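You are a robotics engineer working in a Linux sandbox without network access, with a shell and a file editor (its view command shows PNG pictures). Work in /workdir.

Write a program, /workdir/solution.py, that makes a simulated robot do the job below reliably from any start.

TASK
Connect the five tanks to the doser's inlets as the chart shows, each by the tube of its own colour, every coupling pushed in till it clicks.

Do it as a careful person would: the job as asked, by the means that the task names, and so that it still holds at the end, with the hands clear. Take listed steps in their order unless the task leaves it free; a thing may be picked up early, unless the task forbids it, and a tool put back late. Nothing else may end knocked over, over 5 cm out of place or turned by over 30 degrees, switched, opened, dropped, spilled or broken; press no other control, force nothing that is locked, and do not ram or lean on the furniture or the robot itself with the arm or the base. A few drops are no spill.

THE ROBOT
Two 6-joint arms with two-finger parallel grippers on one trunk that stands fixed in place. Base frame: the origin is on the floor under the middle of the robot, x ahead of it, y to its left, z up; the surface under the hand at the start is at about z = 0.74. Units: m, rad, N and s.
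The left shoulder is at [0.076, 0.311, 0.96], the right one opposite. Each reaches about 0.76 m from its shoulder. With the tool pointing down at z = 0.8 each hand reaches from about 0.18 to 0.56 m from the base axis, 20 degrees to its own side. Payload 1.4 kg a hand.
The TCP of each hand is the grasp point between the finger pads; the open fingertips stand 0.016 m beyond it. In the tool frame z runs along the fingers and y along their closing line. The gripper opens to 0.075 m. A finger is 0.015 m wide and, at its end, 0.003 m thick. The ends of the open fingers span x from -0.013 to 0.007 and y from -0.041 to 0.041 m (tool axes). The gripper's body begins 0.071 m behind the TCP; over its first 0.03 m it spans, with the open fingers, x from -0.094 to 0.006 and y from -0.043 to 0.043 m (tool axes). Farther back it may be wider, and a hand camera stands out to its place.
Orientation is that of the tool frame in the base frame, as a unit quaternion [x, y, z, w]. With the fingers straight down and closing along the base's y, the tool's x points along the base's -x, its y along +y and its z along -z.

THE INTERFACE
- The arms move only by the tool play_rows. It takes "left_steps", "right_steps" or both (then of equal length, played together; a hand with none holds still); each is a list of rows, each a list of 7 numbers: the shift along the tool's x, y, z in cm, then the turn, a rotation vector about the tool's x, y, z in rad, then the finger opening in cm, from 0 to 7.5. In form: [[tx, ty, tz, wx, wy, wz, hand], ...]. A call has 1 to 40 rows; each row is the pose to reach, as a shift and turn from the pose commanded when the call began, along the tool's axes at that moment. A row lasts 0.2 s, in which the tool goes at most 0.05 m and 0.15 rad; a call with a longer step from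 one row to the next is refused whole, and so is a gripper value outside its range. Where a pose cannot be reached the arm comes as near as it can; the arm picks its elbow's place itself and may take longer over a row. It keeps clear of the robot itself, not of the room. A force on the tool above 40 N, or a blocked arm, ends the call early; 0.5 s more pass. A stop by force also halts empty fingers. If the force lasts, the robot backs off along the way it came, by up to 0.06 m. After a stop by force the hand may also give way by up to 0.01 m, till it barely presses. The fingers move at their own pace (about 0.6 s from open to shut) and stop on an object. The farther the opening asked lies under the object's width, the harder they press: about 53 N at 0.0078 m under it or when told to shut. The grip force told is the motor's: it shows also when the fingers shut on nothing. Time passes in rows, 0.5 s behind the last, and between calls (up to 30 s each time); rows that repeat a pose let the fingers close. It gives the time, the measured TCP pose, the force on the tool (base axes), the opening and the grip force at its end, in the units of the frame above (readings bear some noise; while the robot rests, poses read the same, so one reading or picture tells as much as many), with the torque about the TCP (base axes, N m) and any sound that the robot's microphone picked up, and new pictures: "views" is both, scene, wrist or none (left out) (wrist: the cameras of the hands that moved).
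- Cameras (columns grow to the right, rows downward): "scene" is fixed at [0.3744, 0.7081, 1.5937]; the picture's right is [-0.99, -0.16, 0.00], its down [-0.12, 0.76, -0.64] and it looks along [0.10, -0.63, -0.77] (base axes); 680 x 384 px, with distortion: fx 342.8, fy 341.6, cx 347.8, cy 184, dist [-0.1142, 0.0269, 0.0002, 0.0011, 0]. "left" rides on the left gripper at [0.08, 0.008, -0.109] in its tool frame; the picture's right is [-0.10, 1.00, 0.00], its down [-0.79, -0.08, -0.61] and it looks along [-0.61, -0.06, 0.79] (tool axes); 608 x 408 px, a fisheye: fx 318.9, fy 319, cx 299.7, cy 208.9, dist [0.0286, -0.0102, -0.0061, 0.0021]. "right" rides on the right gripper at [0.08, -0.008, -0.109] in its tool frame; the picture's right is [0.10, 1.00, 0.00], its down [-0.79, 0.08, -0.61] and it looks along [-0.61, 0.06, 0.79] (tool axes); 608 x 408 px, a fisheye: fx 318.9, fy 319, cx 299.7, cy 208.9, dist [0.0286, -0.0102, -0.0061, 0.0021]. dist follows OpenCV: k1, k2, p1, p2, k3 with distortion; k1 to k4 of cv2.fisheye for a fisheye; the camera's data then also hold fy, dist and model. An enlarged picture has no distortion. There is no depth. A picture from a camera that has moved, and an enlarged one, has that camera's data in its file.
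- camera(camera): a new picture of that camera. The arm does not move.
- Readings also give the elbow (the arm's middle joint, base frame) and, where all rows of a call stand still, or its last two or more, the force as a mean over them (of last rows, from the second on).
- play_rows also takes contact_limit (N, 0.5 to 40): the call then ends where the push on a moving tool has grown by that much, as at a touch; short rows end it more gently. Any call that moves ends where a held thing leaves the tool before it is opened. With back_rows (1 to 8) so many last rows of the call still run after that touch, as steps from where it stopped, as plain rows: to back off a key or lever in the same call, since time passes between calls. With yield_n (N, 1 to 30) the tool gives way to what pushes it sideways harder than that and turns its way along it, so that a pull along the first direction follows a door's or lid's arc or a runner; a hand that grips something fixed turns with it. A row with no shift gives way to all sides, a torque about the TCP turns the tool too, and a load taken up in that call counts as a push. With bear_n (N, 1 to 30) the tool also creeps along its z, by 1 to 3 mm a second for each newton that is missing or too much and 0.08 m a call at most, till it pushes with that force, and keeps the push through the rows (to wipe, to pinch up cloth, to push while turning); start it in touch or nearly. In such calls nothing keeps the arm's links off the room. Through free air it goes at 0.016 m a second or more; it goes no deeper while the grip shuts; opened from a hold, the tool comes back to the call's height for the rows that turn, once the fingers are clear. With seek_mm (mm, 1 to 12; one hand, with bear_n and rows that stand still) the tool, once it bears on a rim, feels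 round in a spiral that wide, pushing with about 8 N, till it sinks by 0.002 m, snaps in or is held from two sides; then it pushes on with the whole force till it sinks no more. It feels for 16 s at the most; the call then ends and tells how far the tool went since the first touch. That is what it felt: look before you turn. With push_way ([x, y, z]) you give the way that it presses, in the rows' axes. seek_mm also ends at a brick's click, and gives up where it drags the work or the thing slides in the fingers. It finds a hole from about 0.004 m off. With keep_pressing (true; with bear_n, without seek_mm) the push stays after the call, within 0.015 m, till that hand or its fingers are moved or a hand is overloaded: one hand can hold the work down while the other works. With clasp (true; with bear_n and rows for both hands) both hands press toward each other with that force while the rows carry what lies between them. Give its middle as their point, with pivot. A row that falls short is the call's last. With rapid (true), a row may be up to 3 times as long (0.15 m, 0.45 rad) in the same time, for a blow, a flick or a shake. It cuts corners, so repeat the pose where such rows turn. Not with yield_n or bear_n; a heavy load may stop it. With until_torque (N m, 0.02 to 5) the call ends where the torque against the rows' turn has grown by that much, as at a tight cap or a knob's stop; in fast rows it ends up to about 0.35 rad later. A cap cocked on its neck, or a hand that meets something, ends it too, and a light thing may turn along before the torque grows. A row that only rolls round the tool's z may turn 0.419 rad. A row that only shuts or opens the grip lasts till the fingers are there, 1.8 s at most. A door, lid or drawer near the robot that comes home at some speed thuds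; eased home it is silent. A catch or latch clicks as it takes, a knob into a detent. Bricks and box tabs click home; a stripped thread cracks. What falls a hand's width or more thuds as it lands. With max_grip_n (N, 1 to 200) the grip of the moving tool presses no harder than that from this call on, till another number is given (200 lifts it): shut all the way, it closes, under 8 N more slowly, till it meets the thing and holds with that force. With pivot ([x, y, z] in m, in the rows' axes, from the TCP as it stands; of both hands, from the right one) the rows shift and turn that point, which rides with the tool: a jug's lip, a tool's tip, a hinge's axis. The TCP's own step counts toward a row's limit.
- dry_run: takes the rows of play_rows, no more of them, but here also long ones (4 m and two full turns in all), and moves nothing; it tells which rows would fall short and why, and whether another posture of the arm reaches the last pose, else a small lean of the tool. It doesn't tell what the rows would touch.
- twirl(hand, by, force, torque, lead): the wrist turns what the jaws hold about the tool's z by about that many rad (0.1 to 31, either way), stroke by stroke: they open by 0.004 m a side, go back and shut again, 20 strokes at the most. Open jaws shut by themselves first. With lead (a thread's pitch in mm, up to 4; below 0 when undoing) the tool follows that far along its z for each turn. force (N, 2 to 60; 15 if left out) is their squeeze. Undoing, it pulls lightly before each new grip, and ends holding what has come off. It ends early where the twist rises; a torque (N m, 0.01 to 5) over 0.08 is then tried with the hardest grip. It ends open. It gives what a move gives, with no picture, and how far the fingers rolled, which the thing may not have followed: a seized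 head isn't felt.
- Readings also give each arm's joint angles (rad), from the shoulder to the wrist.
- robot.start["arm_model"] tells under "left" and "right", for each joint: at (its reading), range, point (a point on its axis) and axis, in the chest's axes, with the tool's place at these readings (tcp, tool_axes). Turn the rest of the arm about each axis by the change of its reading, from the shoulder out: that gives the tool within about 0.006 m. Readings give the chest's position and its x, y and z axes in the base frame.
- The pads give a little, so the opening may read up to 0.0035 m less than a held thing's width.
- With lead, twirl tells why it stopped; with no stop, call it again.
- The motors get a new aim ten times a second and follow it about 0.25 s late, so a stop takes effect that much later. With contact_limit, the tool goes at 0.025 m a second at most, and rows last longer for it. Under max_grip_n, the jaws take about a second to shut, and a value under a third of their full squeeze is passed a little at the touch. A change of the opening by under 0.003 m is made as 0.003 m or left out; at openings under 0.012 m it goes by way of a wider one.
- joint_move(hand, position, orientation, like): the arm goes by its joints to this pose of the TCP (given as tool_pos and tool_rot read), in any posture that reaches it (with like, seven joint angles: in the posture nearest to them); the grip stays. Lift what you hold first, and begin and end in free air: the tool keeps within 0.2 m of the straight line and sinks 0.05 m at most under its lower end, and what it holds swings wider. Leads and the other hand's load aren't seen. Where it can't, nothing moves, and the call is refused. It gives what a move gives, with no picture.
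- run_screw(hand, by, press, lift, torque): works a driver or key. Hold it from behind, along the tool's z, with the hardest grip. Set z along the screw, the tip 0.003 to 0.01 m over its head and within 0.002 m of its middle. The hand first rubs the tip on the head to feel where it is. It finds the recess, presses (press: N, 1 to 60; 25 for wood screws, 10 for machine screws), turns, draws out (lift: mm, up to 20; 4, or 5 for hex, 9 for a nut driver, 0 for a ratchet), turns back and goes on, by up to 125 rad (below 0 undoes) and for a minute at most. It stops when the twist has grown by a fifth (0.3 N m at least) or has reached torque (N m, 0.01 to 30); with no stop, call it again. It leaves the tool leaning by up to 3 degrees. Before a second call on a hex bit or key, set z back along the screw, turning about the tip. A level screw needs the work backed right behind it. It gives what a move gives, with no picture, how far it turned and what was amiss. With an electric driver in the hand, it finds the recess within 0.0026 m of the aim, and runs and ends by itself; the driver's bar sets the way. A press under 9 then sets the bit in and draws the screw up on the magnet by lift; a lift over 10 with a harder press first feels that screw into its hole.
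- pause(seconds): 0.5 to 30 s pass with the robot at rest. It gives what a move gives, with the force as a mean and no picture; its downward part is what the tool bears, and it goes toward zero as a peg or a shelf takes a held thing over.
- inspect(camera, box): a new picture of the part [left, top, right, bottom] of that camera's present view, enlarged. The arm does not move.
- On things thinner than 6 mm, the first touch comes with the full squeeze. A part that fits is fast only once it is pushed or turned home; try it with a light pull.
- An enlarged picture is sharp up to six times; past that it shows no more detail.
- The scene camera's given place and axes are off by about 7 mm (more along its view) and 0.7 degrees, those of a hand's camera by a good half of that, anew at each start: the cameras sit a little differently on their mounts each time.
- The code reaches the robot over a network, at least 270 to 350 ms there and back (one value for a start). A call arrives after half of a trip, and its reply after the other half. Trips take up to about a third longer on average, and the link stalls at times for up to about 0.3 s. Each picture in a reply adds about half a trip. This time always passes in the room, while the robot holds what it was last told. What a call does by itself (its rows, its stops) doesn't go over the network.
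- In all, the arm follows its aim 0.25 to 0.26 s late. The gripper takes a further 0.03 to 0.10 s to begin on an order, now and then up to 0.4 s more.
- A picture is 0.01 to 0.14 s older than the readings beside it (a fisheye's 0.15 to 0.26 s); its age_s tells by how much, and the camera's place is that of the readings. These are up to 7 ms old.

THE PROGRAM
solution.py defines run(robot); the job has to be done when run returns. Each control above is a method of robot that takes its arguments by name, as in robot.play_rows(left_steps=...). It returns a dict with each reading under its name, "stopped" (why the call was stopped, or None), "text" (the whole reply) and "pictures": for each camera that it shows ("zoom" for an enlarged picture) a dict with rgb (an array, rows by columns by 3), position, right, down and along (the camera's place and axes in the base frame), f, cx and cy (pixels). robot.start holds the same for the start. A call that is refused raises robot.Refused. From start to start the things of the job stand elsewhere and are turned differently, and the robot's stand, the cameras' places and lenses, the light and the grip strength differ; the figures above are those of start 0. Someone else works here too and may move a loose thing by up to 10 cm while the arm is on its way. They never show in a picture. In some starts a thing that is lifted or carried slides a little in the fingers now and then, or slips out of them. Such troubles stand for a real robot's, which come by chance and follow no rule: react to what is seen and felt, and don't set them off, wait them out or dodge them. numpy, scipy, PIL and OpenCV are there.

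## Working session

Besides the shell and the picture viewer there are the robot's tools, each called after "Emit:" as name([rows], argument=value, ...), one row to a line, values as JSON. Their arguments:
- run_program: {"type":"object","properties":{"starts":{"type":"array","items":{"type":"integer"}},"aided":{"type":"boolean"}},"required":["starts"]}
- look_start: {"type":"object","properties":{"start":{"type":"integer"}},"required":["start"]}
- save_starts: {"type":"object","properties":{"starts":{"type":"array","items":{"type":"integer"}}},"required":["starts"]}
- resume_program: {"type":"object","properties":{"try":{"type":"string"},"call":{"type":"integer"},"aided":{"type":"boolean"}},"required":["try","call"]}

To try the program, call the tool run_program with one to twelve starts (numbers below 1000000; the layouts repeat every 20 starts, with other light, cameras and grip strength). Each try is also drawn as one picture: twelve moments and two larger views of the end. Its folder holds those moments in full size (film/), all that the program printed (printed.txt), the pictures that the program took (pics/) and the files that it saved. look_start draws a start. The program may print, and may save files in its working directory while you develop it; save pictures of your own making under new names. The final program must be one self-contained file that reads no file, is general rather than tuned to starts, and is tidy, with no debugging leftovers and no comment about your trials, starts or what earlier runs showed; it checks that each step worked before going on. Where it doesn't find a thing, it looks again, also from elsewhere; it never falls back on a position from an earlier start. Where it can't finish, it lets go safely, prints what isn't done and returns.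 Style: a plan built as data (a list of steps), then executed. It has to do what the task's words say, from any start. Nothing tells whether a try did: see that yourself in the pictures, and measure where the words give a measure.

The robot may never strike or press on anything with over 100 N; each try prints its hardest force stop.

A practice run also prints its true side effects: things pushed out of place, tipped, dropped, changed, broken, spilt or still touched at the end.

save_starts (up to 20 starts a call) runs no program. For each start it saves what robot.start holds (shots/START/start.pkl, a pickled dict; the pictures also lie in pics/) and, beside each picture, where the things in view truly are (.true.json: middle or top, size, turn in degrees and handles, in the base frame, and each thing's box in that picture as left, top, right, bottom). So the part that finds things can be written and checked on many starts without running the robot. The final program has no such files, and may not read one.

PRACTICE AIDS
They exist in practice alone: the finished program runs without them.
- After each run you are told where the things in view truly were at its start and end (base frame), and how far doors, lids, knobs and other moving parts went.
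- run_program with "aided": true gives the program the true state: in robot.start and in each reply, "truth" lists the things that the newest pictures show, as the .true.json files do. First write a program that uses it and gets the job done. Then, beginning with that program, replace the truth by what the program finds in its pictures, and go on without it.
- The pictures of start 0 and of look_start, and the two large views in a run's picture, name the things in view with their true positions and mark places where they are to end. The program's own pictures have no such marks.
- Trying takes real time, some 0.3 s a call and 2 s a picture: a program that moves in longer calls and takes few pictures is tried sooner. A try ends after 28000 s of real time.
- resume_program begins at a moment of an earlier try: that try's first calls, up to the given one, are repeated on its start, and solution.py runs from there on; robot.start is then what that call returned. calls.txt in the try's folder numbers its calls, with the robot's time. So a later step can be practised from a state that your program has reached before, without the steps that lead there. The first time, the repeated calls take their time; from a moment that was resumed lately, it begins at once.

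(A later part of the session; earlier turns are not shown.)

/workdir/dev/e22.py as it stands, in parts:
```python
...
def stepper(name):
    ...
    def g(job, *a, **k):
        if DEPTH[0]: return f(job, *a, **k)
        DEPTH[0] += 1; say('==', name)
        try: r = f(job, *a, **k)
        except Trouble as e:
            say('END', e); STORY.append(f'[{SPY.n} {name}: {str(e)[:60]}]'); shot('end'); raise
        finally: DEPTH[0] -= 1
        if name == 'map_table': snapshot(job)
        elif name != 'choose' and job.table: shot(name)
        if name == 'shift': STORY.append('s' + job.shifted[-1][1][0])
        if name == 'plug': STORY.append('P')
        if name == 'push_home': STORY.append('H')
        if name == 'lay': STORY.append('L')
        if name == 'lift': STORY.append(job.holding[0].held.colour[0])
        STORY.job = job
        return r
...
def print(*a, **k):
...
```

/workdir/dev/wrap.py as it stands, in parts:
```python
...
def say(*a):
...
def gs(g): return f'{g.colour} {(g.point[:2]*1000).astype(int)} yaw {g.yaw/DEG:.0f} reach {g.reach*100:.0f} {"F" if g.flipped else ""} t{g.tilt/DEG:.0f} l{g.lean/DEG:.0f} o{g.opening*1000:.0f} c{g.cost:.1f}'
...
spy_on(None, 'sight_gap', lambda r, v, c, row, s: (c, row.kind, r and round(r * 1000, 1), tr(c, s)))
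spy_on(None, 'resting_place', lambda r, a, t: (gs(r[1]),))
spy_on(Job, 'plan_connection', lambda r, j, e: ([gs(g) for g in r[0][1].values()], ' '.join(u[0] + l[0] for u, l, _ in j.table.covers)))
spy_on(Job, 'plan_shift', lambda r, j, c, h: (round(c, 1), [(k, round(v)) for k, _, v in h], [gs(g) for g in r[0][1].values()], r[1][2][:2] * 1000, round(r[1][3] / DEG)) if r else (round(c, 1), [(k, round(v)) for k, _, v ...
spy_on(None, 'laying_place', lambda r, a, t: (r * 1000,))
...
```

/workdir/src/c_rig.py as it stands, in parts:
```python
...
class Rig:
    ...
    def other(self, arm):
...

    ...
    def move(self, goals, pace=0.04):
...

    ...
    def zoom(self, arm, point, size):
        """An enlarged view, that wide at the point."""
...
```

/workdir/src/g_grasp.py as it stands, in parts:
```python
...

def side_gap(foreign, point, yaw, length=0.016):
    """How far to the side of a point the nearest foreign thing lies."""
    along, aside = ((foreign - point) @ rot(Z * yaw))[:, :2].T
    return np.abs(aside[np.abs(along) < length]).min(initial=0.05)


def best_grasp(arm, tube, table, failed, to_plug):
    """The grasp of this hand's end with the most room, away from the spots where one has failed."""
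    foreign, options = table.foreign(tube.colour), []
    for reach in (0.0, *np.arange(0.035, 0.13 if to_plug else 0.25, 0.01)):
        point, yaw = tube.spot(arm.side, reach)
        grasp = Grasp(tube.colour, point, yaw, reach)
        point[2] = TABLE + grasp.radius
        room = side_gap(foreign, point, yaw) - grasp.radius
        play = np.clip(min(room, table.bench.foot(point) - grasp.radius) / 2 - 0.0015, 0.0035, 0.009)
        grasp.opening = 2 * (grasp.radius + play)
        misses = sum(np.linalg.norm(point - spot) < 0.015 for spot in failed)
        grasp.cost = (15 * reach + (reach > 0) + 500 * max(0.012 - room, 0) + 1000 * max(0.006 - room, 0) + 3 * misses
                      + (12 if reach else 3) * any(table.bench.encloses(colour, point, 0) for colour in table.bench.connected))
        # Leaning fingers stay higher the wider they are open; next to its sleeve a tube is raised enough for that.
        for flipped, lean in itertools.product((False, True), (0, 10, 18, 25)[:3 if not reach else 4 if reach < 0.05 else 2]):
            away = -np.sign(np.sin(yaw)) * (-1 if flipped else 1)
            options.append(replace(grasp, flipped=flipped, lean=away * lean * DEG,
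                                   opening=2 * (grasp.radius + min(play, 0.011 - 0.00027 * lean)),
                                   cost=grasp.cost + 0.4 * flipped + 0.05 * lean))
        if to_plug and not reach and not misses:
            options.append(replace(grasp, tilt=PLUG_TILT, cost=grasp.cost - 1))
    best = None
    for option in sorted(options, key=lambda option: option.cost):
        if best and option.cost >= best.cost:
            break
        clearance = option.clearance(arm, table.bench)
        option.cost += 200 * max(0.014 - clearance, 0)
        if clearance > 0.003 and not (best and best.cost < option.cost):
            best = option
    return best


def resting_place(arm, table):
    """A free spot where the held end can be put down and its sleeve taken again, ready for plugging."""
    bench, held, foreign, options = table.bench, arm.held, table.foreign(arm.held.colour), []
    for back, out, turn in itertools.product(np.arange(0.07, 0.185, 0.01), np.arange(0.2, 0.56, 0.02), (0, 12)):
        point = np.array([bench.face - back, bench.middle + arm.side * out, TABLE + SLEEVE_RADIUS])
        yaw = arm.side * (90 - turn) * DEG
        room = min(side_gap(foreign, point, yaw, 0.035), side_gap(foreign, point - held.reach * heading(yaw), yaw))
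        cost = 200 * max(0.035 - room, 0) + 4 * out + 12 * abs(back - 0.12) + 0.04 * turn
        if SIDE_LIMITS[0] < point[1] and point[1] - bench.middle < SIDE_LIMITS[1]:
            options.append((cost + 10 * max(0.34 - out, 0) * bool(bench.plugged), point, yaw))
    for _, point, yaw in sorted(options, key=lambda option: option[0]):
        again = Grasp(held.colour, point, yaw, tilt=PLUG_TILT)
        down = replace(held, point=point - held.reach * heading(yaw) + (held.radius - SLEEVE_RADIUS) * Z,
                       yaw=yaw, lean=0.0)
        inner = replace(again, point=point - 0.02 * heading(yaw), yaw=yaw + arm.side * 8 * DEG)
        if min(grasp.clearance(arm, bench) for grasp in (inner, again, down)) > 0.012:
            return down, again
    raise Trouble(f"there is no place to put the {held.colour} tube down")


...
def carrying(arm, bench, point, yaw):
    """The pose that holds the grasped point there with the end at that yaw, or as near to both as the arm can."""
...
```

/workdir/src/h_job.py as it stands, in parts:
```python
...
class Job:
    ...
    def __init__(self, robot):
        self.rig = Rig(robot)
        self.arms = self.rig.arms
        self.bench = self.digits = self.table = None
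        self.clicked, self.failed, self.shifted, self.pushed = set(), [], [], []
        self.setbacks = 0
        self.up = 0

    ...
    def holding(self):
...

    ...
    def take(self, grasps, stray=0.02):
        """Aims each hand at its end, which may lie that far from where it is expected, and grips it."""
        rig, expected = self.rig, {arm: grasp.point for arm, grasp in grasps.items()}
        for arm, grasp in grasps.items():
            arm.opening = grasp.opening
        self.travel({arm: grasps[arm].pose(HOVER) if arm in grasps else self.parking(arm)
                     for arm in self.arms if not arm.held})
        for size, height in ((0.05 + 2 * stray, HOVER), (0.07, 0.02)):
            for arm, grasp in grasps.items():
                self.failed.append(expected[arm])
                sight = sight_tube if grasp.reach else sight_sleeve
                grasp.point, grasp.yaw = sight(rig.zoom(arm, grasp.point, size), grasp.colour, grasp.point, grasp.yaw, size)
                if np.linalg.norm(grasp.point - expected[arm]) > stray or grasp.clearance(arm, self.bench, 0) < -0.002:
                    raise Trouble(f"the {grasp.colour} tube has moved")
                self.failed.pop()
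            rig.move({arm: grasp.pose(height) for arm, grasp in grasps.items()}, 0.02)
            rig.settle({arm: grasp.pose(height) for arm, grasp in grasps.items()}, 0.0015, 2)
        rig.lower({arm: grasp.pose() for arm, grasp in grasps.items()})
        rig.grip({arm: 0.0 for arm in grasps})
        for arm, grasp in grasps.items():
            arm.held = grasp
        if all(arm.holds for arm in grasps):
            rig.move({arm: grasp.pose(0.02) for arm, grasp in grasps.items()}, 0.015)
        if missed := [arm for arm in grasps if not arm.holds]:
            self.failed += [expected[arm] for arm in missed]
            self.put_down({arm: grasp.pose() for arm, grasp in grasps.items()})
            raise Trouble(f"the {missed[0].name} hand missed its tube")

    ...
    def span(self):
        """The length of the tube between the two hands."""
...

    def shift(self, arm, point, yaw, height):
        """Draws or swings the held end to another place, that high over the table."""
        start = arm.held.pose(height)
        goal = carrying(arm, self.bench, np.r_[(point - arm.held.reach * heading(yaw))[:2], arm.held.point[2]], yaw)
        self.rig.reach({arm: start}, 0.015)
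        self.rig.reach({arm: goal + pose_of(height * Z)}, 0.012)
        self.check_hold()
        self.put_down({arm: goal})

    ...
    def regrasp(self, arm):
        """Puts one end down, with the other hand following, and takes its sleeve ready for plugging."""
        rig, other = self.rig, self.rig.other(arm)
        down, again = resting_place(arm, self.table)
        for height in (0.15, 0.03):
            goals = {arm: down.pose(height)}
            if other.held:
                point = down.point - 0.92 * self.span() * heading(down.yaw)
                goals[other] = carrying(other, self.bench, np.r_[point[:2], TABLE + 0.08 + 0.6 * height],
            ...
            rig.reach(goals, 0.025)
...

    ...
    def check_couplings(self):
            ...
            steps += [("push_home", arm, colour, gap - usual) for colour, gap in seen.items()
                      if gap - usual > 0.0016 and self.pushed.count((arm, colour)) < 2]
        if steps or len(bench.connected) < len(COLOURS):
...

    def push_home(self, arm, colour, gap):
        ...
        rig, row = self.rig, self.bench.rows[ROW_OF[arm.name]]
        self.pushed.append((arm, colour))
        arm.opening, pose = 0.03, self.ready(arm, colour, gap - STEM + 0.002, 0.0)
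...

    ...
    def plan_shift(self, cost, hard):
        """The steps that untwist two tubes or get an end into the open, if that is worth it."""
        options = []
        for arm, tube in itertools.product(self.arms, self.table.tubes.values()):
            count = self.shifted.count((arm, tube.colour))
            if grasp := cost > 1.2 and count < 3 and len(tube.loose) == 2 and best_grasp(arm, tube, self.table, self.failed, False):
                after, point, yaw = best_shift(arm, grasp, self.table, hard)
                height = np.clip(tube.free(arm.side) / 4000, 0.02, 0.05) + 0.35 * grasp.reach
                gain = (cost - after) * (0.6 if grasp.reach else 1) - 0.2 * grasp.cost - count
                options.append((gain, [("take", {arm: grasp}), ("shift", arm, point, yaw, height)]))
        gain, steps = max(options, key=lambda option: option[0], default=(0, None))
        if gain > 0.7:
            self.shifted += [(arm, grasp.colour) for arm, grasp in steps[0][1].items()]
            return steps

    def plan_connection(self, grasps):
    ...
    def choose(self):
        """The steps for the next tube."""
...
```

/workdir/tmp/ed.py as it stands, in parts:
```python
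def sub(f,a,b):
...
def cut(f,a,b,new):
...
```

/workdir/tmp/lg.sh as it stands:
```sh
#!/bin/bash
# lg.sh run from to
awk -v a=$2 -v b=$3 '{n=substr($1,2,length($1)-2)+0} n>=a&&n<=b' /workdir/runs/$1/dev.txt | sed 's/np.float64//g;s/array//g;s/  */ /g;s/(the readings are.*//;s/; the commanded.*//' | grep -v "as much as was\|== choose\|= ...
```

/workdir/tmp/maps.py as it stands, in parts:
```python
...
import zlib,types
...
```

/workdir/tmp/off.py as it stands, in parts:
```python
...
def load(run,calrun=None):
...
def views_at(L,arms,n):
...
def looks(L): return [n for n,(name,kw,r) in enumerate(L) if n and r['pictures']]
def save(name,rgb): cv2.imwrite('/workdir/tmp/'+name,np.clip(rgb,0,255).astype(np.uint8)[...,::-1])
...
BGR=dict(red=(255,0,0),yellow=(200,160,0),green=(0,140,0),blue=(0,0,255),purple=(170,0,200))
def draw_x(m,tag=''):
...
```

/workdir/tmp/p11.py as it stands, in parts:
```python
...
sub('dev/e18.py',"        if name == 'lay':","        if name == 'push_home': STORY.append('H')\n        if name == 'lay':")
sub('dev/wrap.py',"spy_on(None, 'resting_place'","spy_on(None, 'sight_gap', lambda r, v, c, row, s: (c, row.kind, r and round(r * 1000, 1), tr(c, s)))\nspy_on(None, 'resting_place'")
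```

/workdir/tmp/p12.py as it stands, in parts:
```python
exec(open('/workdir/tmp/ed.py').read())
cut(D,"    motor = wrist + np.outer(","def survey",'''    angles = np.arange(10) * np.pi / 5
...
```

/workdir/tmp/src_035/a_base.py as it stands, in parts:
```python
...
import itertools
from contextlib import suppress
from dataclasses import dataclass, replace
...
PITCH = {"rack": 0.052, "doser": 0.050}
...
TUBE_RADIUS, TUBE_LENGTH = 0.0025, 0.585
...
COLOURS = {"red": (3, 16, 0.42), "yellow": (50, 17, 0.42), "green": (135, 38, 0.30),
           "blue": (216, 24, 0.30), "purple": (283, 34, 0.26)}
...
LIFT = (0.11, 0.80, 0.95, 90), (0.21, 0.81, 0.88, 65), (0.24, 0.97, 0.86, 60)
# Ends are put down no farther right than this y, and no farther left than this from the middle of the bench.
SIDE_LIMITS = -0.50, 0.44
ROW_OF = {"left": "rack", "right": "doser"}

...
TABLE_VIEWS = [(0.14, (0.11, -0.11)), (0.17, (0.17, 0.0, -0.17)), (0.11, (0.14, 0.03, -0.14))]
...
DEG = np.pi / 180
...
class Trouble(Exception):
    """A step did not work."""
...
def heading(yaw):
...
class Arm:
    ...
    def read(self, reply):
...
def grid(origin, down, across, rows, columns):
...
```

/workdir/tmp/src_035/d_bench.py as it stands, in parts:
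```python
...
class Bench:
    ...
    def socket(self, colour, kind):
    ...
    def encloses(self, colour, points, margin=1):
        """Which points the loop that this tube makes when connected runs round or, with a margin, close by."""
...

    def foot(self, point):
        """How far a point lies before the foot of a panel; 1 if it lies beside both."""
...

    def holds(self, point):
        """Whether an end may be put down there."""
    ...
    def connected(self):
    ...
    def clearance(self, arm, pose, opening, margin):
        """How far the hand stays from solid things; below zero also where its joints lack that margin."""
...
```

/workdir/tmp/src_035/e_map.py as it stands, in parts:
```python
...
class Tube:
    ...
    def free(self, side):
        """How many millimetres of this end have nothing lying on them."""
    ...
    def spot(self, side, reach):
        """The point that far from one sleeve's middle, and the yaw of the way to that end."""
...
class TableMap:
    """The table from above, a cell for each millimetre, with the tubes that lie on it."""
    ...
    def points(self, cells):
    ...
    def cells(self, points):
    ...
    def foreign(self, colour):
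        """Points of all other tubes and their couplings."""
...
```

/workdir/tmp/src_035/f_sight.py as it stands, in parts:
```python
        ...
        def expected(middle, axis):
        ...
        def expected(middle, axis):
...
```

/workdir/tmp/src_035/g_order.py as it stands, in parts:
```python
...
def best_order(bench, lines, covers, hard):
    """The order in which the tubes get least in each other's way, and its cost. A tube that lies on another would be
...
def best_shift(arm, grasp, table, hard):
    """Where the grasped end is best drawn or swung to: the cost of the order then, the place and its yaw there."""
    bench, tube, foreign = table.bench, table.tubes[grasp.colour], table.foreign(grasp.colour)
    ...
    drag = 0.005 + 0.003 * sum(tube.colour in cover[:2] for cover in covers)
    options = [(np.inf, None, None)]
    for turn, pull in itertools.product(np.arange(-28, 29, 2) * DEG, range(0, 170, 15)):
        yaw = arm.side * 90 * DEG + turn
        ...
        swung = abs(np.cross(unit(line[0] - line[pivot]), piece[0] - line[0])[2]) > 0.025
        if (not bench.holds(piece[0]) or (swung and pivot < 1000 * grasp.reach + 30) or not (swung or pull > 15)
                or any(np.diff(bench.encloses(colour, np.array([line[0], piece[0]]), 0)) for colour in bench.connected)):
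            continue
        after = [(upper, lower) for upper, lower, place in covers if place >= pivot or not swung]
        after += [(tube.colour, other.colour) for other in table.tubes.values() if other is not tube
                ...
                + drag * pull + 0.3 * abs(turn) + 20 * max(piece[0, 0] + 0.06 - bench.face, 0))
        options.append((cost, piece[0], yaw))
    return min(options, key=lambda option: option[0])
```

View /workdir/tmp/a.jpg

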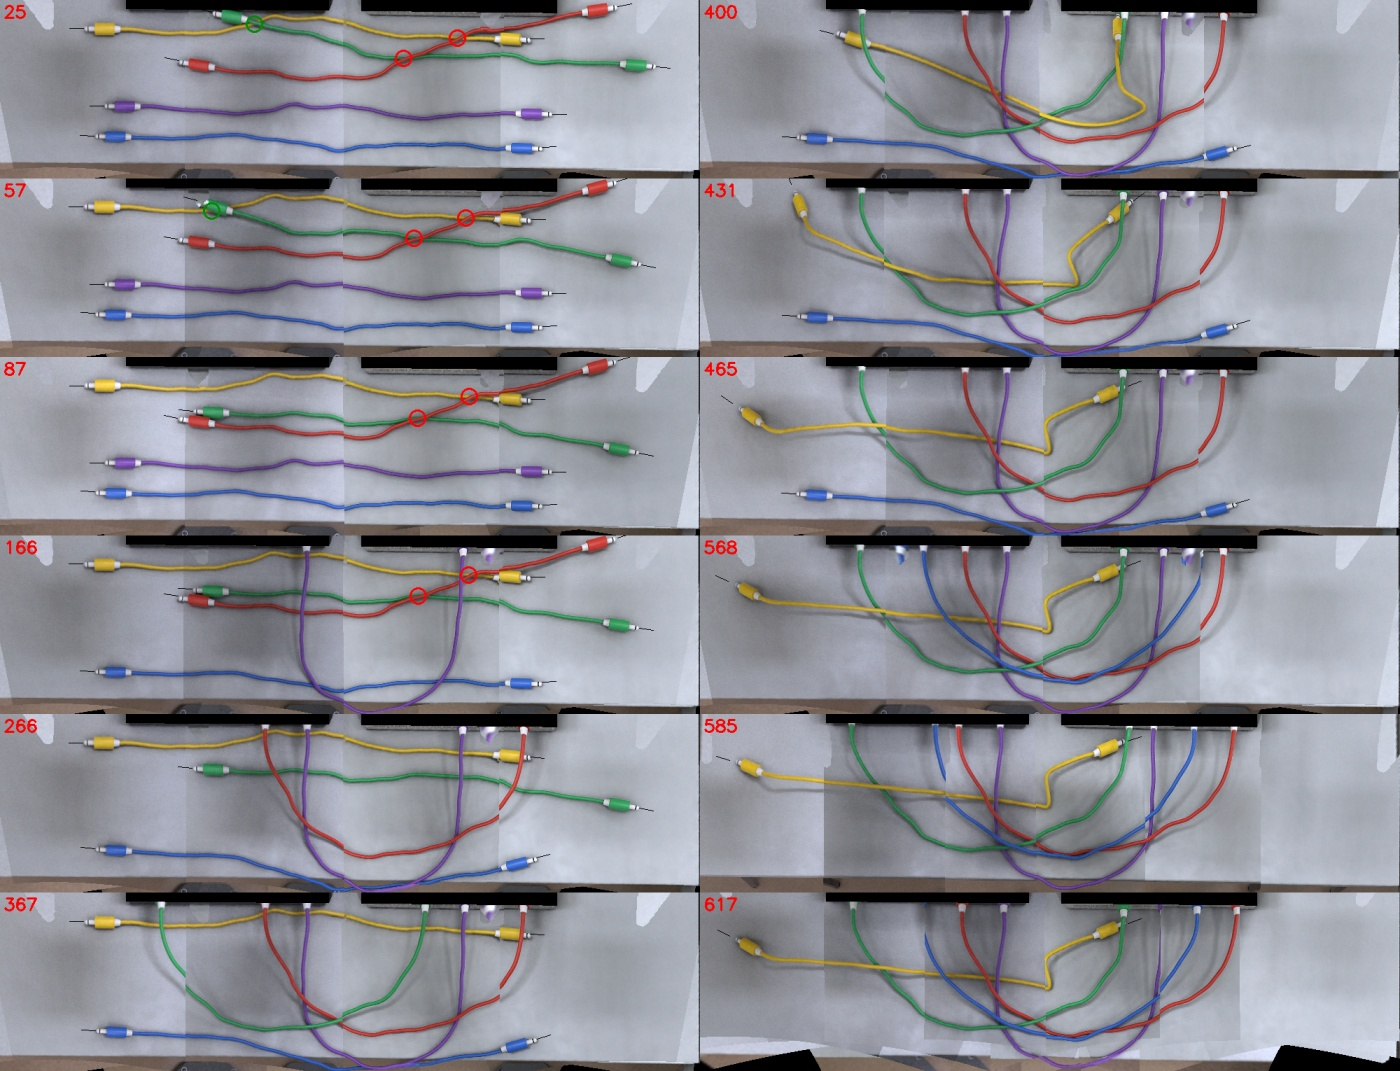

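```bash
cd /workdir && bash tmp/lg.sh 036_start106 0 431 | grep "plan_"; bash tmp/lg.sh 036_start103 0 800 | grep "plan_\|END"; python tmp/maps.py 036_start103 0:14 0.7
```

```text
[25] plan_shift 15.2 [] ['green [417 121] yaw 70 reach 14 F t0 l10 o21 c4.0'] [397.6 277. ] 88
[57] plan_shift 12.8 [] ['green [394 165] yaw 75 reach 12 F t0 l0 o23 c3.1'] [398.1 282. ] 88
[87] plan_shift 4.2 []
[87] plan_connection ['purple [319 404] yaw 90 reach 0 t47 l0 o33 c-1.0', 'purple [ 307 -175] yaw -91 reach 0 F t0 l-0 o33 c0.4'] ry rg
[166] plan_shift 4.6 []
[166] plan_connection ['red [369 245] yaw 87 reach 6 t0 l-10 o15 c2.3', 'red [ 459 -270] yaw -74 reach 0 t0 l0 o33 c0.1'] ry rg ry
[266] plan_shift 4.1 []
[266] plan_connection ['green [391 278] yaw 85 reach 0 t0 l-18 o27 c0.9', 'green [ 341 -301] yaw -100 reach 0 t0 l0 o33 c0.0'] 
[367] plan_shift 38.0 [('yellow', 60)] ['yellow [418 0] yaw -90 reach 15 F t0 l-10 o17 c17.8'] [ 395.8 -172.9] -104
[400] plan_shift 39.5 [('yellow', 15), ('yellow', 15)] ['yellow [394 293] yaw 72 reach 8 F t0 l10 o22 c15.0'] [389.7 479.6] 82
[431] plan_shift 23.5 [('yellow', 15)] ['yellow [434 440] yaw 22 reach 0 t0 l-10 o32 c0.5'] [392.4 519.7] 78
[25] plan_shift 86.8 [('yellow', 12)] ['yellow [475 331] yaw 97 reach 0 t0 l-18 o22 c11.7'] [407. 319.8] 112
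[57] plan_shift 13.8 [] ['purple [442 325] yaw 91 reach 0 t0 l-10 o32 c0.5'] [432.1 370.5] 94
[88] plan_shift 11.3 [] ['yellow [ 480 -250] yaw -93 reach 0 t0 l18 o27 c1.9'] [ 404.2 -256.4] -106
[120] plan_shift 7.2 [] ['purple [432 363] yaw 93 reach 0 t0 l-0 o33 c0.0'] [432.5 393.9] 90
[153] plan_shift 3.2 [] ['green [374 239] yaw 91 reach 0 t0 l-0 o33 c0.0'] [380.3 274.7] 96
[185] plan_shift 1.7 []
[185] plan_connection ['red [499 458] yaw 84 reach 0 t0 l-0 o33 c0.0', 'red [ 466 -123] yaw -94 reach 0 F t0 l-18 o27 c1.3'] yg yp yp gp
[296] plan_shift 1.5 []
[296] plan_connection ['blue [316 330] yaw 82 reach 0 t47 l0 o33 c-1.0', 'blue [ 320 -250] yaw -89 reach 0 t0 l0 o33 c0.0'] yg yp gp yp
[374] plan_shift 1.5 []
[374] plan_connection ['yellow [403 320] yaw 99 reach 0 t0 l-0 o22 c1.9', 'yellow [ 402 -254] yaw -100 reach 0 t0 l0 o27 c0.0'] yg yp gp yp yp
[475] plan_shift 15.2 [('green', 14)] ['green [379 234] yaw 95 reach 5 t0 l-0 o23 c13.7'] [377.9 309.4] 94
[507] plan_shift 1.6 []
[507] plan_connection ['green [391 305] yaw 91 reach 0 t0 l-0 o33 c0.0', 'green [ 435 -275] yaw -84 reach 0 t0 l0 o33 c0.0'] gp gp gp
[610] plan_shift 14.3 [('purple', 13)] ['purple [ 390 -189] yaw -97 reach 0 t0 l0 o22 c12.8'] [ 419.3 -200.1] -64
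[629] END the right hand missed its tube
[644] plan_shift 16.3 [('purple', 15)]
[644] plan_connection ['purple [432 390] yaw 90 reach 0 t0 l-0 o33 c0.0', 'purple [395 -97] yaw -100 reach 10 F t0 l-0 o23 c14.8'] 
[702] END the purple tube has moved
[742] plan_shift 1.5 []
[742] plan_connection ['purple [384 315] yaw 72 reach 0 t47 l0 o33 c2.0', 'purple [ 392 -241] yaw -106 reach 0 t0 l0 o33 c0.0'] 
[794] END the right fingers would meet the face before the coupling is home
```

View /workdir/tmp/a.jpg

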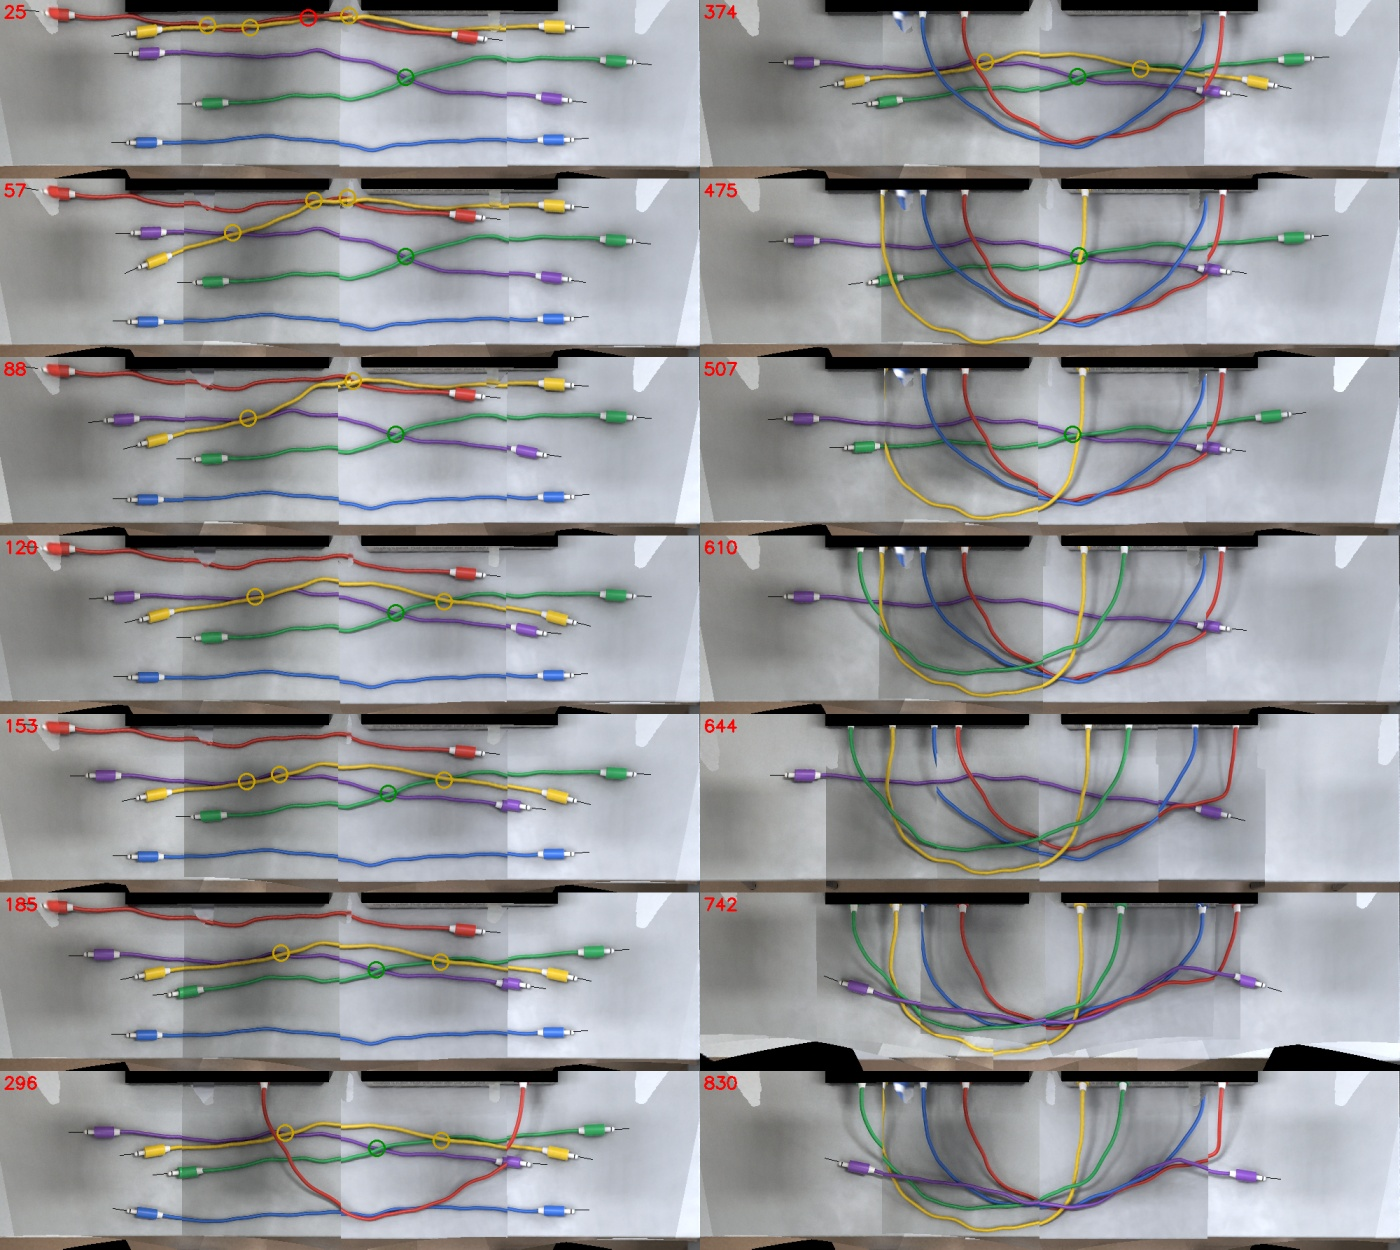

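```bash
cd /workdir && grep -n "encloses\|carrying(" src/*.py | cut -c1-170; cat tmp/w10.py tmp/w11.py; ls dev; cat dev/e20.py | head -40
```

```text
src/d_bench.py:27:    def encloses(self, colour, points, margin=1):
src/g_grasp.py:55:                      + (12 if reach else 3) * any(table.bench.encloses(colour, point, 0) for colour in table.bench.connected))
src/g_grasp.py:111:def carrying(arm, bench, point, yaw):
src/g_order.py:25:    inside = {colour: (bench.encloses(colour, ends) * np.where(back < 0.08, 4, 1.5)).sum(1) for colour in COLOURS}
src/g_order.py:60:                or any(np.diff(bench.encloses(colour, np.array([line[0], piece[0]]), 0)) for colour in bench.connected)):
src/h_job.py:121:        goal = carrying(arm, self.bench, np.r_[(point - arm.held.reach * heading(yaw))[:2], arm.held.point[2]], yaw)
src/h_job.py:133:        poses = {arm: carrying(arm, self.bench, place, arm.side * 90 * DEG) for arm, place in places.items()}
src/h_job.py:145:            self.rig.move({arm: carrying(arm, self.bench, np.array([min(arm.held.point[0], self.bench.face - back),
src/h_job.py:158:                goals[other] = carrying(other, self.bench, np.r_[point[:2], TABLE + 0.08 + 0.6 * height],
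exec(open('tmp/off.py').read())
from multiprocessing import Pool
def one(s):
    m,arms=table_at(FIRST[s],21); b=m.bench; im=draw_x(m,str(s)); t0=time.time()
    j=Job.__new__(Job); j.arms,j.bench,j.table,j.failed,j.shifted=arms,b,m,[],[]
    st=j.choose(); im=np.ascontiguousarray(im)
    o,cost=best_order(b,{c:t.line for c,t in m.tubes.items()},[c[:2] for c in m.covers],[])
    for a,g in st[0][1].items():
        cv2.drawMarker(im,(m.cells(g.point)[::-1]-[70,65]).tolist(),(255,255,255),0,18,2)
        if st[1][0]=='shift': cv2.arrowedLine(im,*(m.cells(np.array([m.tubes[g.colour].spot(a.side,0)[0],st[1][2]]))[:,::-1]-[70,65]).tolist(),(255,255,0),2)
    return im,f"{s} {''.join(k[0] for k in o)} {cost:.1f} {st[1][0]} "+' '.join(f'{g.colour[0]}{a.name[0].upper()} r{g.reach*100:.0f} c{g.cost:.1f}' for a,g in st[0][1].items())+f' {time.time()-t0:.0f}s'
R=Pool(2).map(one,range(20)); ims=[r[0] for r in R]
for r in R: print(r[1])
save('a.jpg',cv2.resize(np.hstack([np.vstack(ims[:10]),np.vstack(ims[10:])]),None,fx=.65,fy=.65,interpolation=cv2.INTER_AREA))
exec(open('tmp/maps.py').read().split("if len(sys.argv)>2")[0]+'\n'+'class U'+open('tmp/maps.py').read().split('class U')[1].split('for n in ns')[0])
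# w11.py run n : replan at a saved state
n=int(sys.argv[2]); job=state(run,n); ks=[k for k in looks(L) if n-11<k<=n and L[k][0]!='camera']
m=TableMap(job.bench,[v for k in ks for v in views_at(L,arms,k)]); job.table=m
st=job.choose(); im=np.clip(m.rgb*1.15,0,255).astype(np.uint8).copy()
for t in m.tubes.values():
    for c in m.cells(t.line)[::5]: im[c[0],c[1]]=BGR[t.colour]
for a,g in st[0][1].items():
    print(st[1][0],a.name,g.colour,g.point*1000,g.reach,g.cost,g.lean/DEG,st[1][2:]); cv2.drawMarker(im,m.cells(g.point)[::-1].tolist(),(255,255,255),0,14,1)
save('a.jpg',im[60:])
e1.py
e10.py
e11.py
e12.py
e13.py
e14.py
e15.py
e16.py
e17.py
e18.py
e19.py
e2.py
e20.py
e21.py
e22.py
e3.py
e4.py
e5.py
e6.py
e7.py
e8.py
e9.py
geo.py
lib.py
lib2.py
mont.py
off.py
sil.py
wrap.py
def run(robot):
    global SPY
    SPY = Spy(robot); job = Job(SPY); story=[]
    job.find_sockets(); job.map_table(); snapshot(job); b=job.bench
    todo=sorted((b.foot(t.spot(a.side,0)[0]),k,t.colour) for t in job.table.tubes.values() for k,a in enumerate(job.arms))
    for back,k,colour in [t for t in todo if t[0]<0.025][:2]:
        arm=job.arms[k]; t=job.table.tubes[colour]; g=best_grasp(arm,t,job.table,[],False)
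        say(gs(g)); story.append(f'{colour[0]}{arm.name[0]} b{back*1000:.0f} r{g.reach*1000:.0f} l{g.lean/DEG:.0f}')
        try:
            n=SPY.n; job.take({arm:g}); story.append(f'w{arm.width*1000:.1f}')
            job.rig.zoom(arm,arm.locate(HELD),0.08)
            job.shift(arm,np.r_[b.face-0.06,t.spot(arm.side,0)[0][1:]],arm.side*95*DEG,0.03)
        except Trouble as e: story.append(str(e)); say('END',e)
        job.map_table(); snapshot(job)
        story.append(f'->{b.foot(job.table.tubes[colour].spot(arm.side,0)[0])*1000:.0f};')
    print(*story)
```

```bash
cd /workdir && cp -r src tmp/src_036 && python - <<'E'
exec(open('/workdir/tmp/ed.py').read())
O='src/g_order.py'; DB='src/d_bench.py'
cut(DB,'    def encloses(','    def foot(','''    def depth(self, colour, points):
        """How far points lie inside the loop that this tube makes when connected: two legs and a half circle."""
        left, right = (self.socket(colour, kind)[1] for kind in PITCH)
        radius = (left - right) / 2
        beyond = self.face - points[..., 0] - (TUBE_LENGTH + 0.03 - np.pi * radius) / 2
        return radius - np.hypot(points[..., 1] - (left + right) / 2, np.maximum(beyond, 0))

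    def hindrance(self, colour, points):
        """The cost of having to take sleeves at these points once this tube is connected."""
        depth, margin = self.depth(colour, points), np.interp(self.face - points[..., 0], (0.06, 0.10), (0.07, 0.035))
        return 8 * np.clip((depth + margin) / 0.035, 0, 1) + 20 * np.maximum(depth, 0)

    def shut_in(self, point):
        """How far a point would have to go to be clear of the loops that are there."""
        return max([0.0] + [self.depth(colour, point) + 0.01 for colour in self.connected])

''')
sub(G,'''    foreign, options = table.foreign(tube.colour), []
    for reach in (0.0, *np.arange(0.035, 0.13 if to_plug else 0.25, 0.01)):
        point, yaw = tube.spot(arm.side, reach)
''','''    bench, foreign, options = table.bench, table.foreign(tube.colour), []
    # An end inside a loop is pushed out from behind; taken up from there, the tube would wind round the loop.
    way_out = bench.shut_in(tube.spot(arm.side, 0)[0])
    least = way_out + 0.04 if way_out and not to_plug else 0.0
    for reach in (reach for reach in REACHES if least <= reach < (0.13 if to_plug else 0.25)):
        point, yaw = tube.spot(arm.side, reach)
''')
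sub(G,'min(room, table.bench.foot(point)','min(room, bench.foot(point)')
sub(G,'''                      + (12 if reach else 3) * any(table.bench.encloses(colour, point, 0) for colour in table.bench.connected))
''','''                      + (12 if to_plug else 2) * (bench.shut_in(point) > 0))
''')
sub(G,'option.clearance(arm, table.bench)','option.clearance(arm, bench)')
sub(A,'''# Ends are put down no''','''# How far from a sleeve's middle its end of the tube can be gripped.
REACHES = 0.0, *np.arange(0.035, 0.25, 0.01)
# Ends are put down no''')
cut(G,'def carrying(','XXXX','') if 0 else None
s=open(G).read(); s=s[:s.index('def carrying(')]+'''def carrying(arm, held, bench, point, yaw, leeway=np.inf):
    """The pose that holds the grasped point there with the end at that yaw, or as near to both as the arm can."""
    ways = itertools.product(range(-90, 91, 10), range(-6, 15), (0, 10, -10))
    for change, turn, shift, lean in sorted((abs(way[0]) + 12 * abs(way[1]) + abs(way[2]) / 2, *way) for way in ways):
        if change > leeway:
            break
        pose = replace(held, point=point + X * shift / 100, yaw=yaw + turn * DEG, lean=lean * DEG).pose()
        if bench.clearance(arm, pose, 2 * held.radius, 0.08) > 0.012:
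            return pose
    raise Trouble(f"the {arm.name} hand cannot carry its end to {point.round(2)}")
'''
open(G,'w').write(s)
sub(G,'''def resting_place(arm, table):
    """A free spot where the held end can be put down and its sleeve taken again, ready for plugging."""''','''def resting_place(arm, table, liked):
    """A free spot, best that far before the face, where the held end can be put down and its sleeve taken again."""''')
sub(G,'12 * abs(back - 0.12)','12 * abs(back - liked)')
sub(A,'''ROW_OF = ''','''# Where an end is put down for a new grip, the next entry for each try: how far before the face, and the share of the
# tube's length between the hands.
RESTS = (0.12, 0.92), (0.12, 0.85), (0.09, 0.85), (0.15, 0.85), (0.11, 0.78)
ROW_OF = ''')
sub(O,'''    inside = {colour: (bench.encloses(colour, ends) * np.where(back < 0.08, 4, 1.5)).sum(1) for colour in COLOURS}''','''    inside = {colour: bench.hindrance(colour, ends).sum(1) for colour in COLOURS}''')
sub(O,'''    options = [(np.inf, None, None)]
''','''    options = []
''')
sub(O,'''        if (not bench.holds(piece[0]) or (swung and pivot < 1000 * grasp.reach + 30) or not (swung or pull > 15)
                or any(np.diff(bench.encloses(colour, np.array([line[0], piece[0]]), 0)) for colour in bench.connected)):
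            continue
''','''        hand = np.r_[(piece[0] - grasp.reach * heading(yaw))[:2], grasp.point[2]]
        depths = [bench.depth(colour, np.array([grasp.point, hand])) for colour in bench.connected]
        if (not bench.holds(piece[0]) or (swung and (pivot < 1000 * grasp.reach + 30 or bench.shut_in(grasp.point)))
                or not (swung or pull > 15) or any(start > 0 and end < -0.04 or start < 0 < end for start, end in depths)):
            continue
''')
sub(O,'''        options.append((cost, piece[0], yaw))
    return min(options, key=lambda option: option[0])
''','''        options.append((cost, hand, yaw))
    for cost, hand, yaw in sorted(options, key=lambda option: option[0])[:60]:
        with suppress(Trouble):
            return cost, carrying(arm, grasp, bench, hand, yaw, 25)
    return np.inf, None
''')
sub(O,'the cost of the order then, the place and its yaw there.','the cost of the order then, and the hand\'s pose there.')
sub(H,'''    def shift(self, arm, point, yaw, height):
        """Draws or swings the held end to another place, that high over the table."""
        start = arm.held.pose(height)
        goal = carrying(arm, self.bench, np.r_[(point - arm.held.reach * heading(yaw))[:2], arm.held.point[2]], yaw)
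        self.rig.reach({arm: start}, 0.015)
''','''    def shift(self, arm, goal, height):
        """Draws or swings the held end to another place, that high over the table."""
        self.rig.reach({arm: arm.held.pose(height)}, 0.015)
''')
sub(H,'carrying(arm, self.bench, place,','carrying(arm, arm.held, self.bench, place,')
sub(H,'''            self.rig.move({arm: carrying(arm, self.bench, np.array([min(arm.held.point[0], self.bench.face - back),
                                                                    middle + arm.side * share * self.span() / 2, height]),
                                         arm.side * yaw * DEG) for arm in self.holding}, 0.02)
''','''            goals = {}
            for arm in self.holding:
                x, y = min(arm.held.point[0], self.bench.face - back), middle + arm.side * share * self.span() / 2
                goals[arm] = carrying(arm, arm.held, self.bench, np.array([x, y, height]), arm.side * yaw * DEG)
            self.rig.move(goals, 0.02)
''')
sub(H,'''        down, again = resting_place(arm, self.table)
''','''        back, share = RESTS[self.tries["regrasp", arm, arm.held.colour] % len(RESTS)]
        self.tries["regrasp", arm, arm.held.colour] += 1
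        down, again = resting_place(arm, self.table, back)
''')
sub(H,'''down.point - 0.92 * self.span()''','''down.point - share * self.span()''')
sub(H,'''carrying(other, self.bench, np.r_''','''carrying(other, other.held, self.bench, np.r_''')
sub(H,'''        self.clicked, self.failed, self.shifted, self.pushed = set(), [], [], []
''','''        self.clicked, self.failed, self.tries = set(), [], Counter()
''')
sub(A,'from contextlib import','from collections import Counter\nfrom contextlib import')
sub(H,'self.pushed.count((arm, colour)) < 2','self.tries["push", arm, colour] < 2')
sub(H,'self.pushed.append((arm, colour))','self.tries["push", arm, colour] += 1')
sub(H,'self.shifted.count((arm, tube.colour))','self.tries["shift", arm, tube.colour]')
sub(H,'''                after, point, yaw = best_shift(arm, grasp, self.table, hard)
                height = np.clip(tube.free(arm.side) / 4000, 0.02, 0.05) + 0.35 * grasp.reach
''','''                after, goal = best_shift(arm, grasp, self.table, hard)
                height = np.clip(tube.free(arm.side) / 4000, 0.02, 0.05) + 0.35 * grasp.reach
                if self.bench.shut_in(grasp.point):
                    height = 0.02
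''')
sub(H,'''                options.append((gain, [("take", {arm: grasp}), ("shift", arm, point, yaw, height)]))
        gain, steps = max(options, key=lambda option: option[0], default=(0, None))
        if gain > 0.7:
            self.shifted += [(arm, grasp.colour) for arm, grasp in steps[0][1].items()]
            return steps
''','''                options.append((gain, arm, grasp, goal, height))
        if options := [option for option in options if option[0] > 0.7]:
            _, arm, grasp, goal, height = max(options, key=lambda option: option[0])
            self.tries["shift", arm, grasp.colour] += 1
            return [("take", {arm: grasp}), ("shift", arm, goal, height)]
''')
sub(H,'''                grasp.point, grasp.yaw = sight(rig.zoom(arm, grasp.point, size), grasp.colour, grasp.point, grasp.yaw, size)
                if np.linalg.norm(grasp.point - expected[arm]) > stray or grasp.clearance(arm, self.bench, 0) < -0.002:
                    raise Trouble(f"the {grasp.colour} tube has moved")
''','''                grasp.point, yaw = sight(rig.zoom(arm, grasp.point, size), grasp.colour, grasp.point, grasp.yaw, size)
                if np.linalg.norm(grasp.point - expected[arm]) > stray or not grasp.turn_to(yaw, arm, self.bench):
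                    raise Trouble(f"the {grasp.colour} tube has moved")
''')
sub(G,'''

def side_gap(''','''
    def turn_to(self, yaw, arm, bench):
        """Takes that yaw or, since the fingers straighten an end as they close, one near it at which the hand fits."""
        for turn in (0, 8, -8, 16, -16, 24, -24):
            self.yaw = yaw + turn * DEG
            if self.clearance(arm, bench, 0) > -0.002:
                return True
        return False


def side_gap(''')
sub('dev/wrap.py',"r[1][2][:2] * 1000, round(r[1][3] / DEG))","r[1][2][:2] * 1000, round(r[1][2][3] / DEG))")
sub('dev/wrap.py',"lambda r, a, t: (gs(r[1]),)","lambda r, a, t, *_: (gs(r[1]),)")
sub('dev/e22.py',"STORY.append('s' + job.shifted[-1][1][0])","STORY.append('s' + held)")
sub('dev/e22.py',"DEPTH[0] += 1; say('==', name)","DEPTH[0] += 1; say('==', name); held = job.holding and job.holding[0].held.colour[0]")
sub('tmp/w10.py',"j.failed,j.shifted=arms,b,m,[],[]","j.failed,j.tries=arms,b,m,[],Counter()")
sub('tmp/w10.py',"np.array([m.tubes[g.colour].spot(a.side,0)[0],st[1][2]])","np.array([g.point,st[1][2][:3]])")
E
cat > tmp/w12.py <<'E'
exec(open('tmp/off.py').read())
# w12.py run:n,n,... ... : replan at saved states
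import zlib,io
from multiprocessing import Pool
class U(pickle.Unpickler):
    def find_class(s,m,n): return globals()[n] if n in globals() and isinstance(globals()[n],type) else super().find_class(m,n)
def one(a):
    run,n=a; L,arms,bench=load(run)
    job=U(io.BytesIO(zlib.decompress(open(f'runs/{run}/state{n}.z','rb').read()))).load()[0]
    if not hasattr(job,'tries'): job.tries=Counter(('shift',*x) for x in job.shifted)
    n0=n-4*len(TABLE_VIEWS[job.setbacks%3][1]); ks=[k for k in looks(L) if n0<k<=n and L[k][0]!='camera']
    m=job.table=TableMap(job.bench,[v for k in ks for v in views_at(L,arms,k)]); b=job.bench; t0=time.time()
    im=np.ascontiguousarray(draw_x(m,f'{run[-3:]} {n}'))
    pts=grid(m.corner,-X,-Y,np.arange(320)/1000,np.arange(1160)/1000)[65:,70:1070]
    for c in b.connected: im[np.abs(b.depth(c,pts))<0.0006]=BGR[c]
    try: st=job.choose()
    except Trouble as e: return im,f'{run} {n} {e}'
    if not st: return im,'done'
    o,cost=best_order(b,{c:t.line for c,t in m.tubes.items()},[c[:2] for c in m.covers],[])
    for a,g in st[0][1].items():
        cv2.drawMarker(im,(m.cells(g.point)[::-1]-[70,65]).tolist(),(255,255,255),0,18,2)
        if st[1][0]=='shift': cv2.arrowedLine(im,*(m.cells(np.array([g.point,st[1][2][:3]]))[:,::-1]-[70,65]).tolist(),(255,255,0),2)
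    return im,f"{run} {n} {''.join(k[0] for k in o)} {cost:.1f} {st[1][0]} "+' '.join(f'{g.colour[0]}{a.name[0].upper()} r{g.reach*100:.0f} c{g.cost:.1f}' for a,g in st[0][1].items())+f' {time.time()-t0:.0f}s'
J=[(a.split(':')[0],int(n)) for a in sys.argv[1:] for n in a.split(':')[1].split(',')]
R=Pool(2).map(one,J); ims=[r[0] for r in R]
for r in R: print(r[1])
if len(ims)%2: ims.append(ims[0]*0)
h=len(ims)//2
save('a.jpg',cv2.resize(np.hstack([np.vstack(ims[:h]),np.vstack(ims[h:])]),None,fx=.7,fy=.7,interpolation=cv2.INTER_AREA))
E
python tmp/w12.py 036_start106:87,166,266,367,465,568 036_start103:57,185,374,475,610,644
```

```text
036_start106 87 prgyb 8.7 lift pL r0 c-1.0 pR r0 c0.4 2s
036_start106 166 rgyb 9.1 lift rL r6 c2.3 rR r0 c0.0 5s
036_start106 266 gyb 8.6 lift gL r0 c0.9 gR r0 c0.0 4s
036_start106 367 yb 8.5 shift yL r0 c0.0 3s
036_start106 465 yb 29.0 lift yL r0 c-1.0 yR r5 c14.6 1s
036_start106 568 y 39.4 lift yL r0 c-1.0 yR r4 c14.4 0s
036_start103 57 gyrbp 21.2 shift pL r0 c0.5 2s
036_start103 185 rbygp 12.8 shift pR r0 c1.7 2s
036_start103 374 ygp 11.9 shift gL r0 c0.0 2s
036_start103 475 gp 11.1 shift gL r4 c3.7 1s
036_start103 610 p 6.9 shift pR r9 c4.7 0s
036_start103 644 p 5.7 shift pR r10 c4.8 0s
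```

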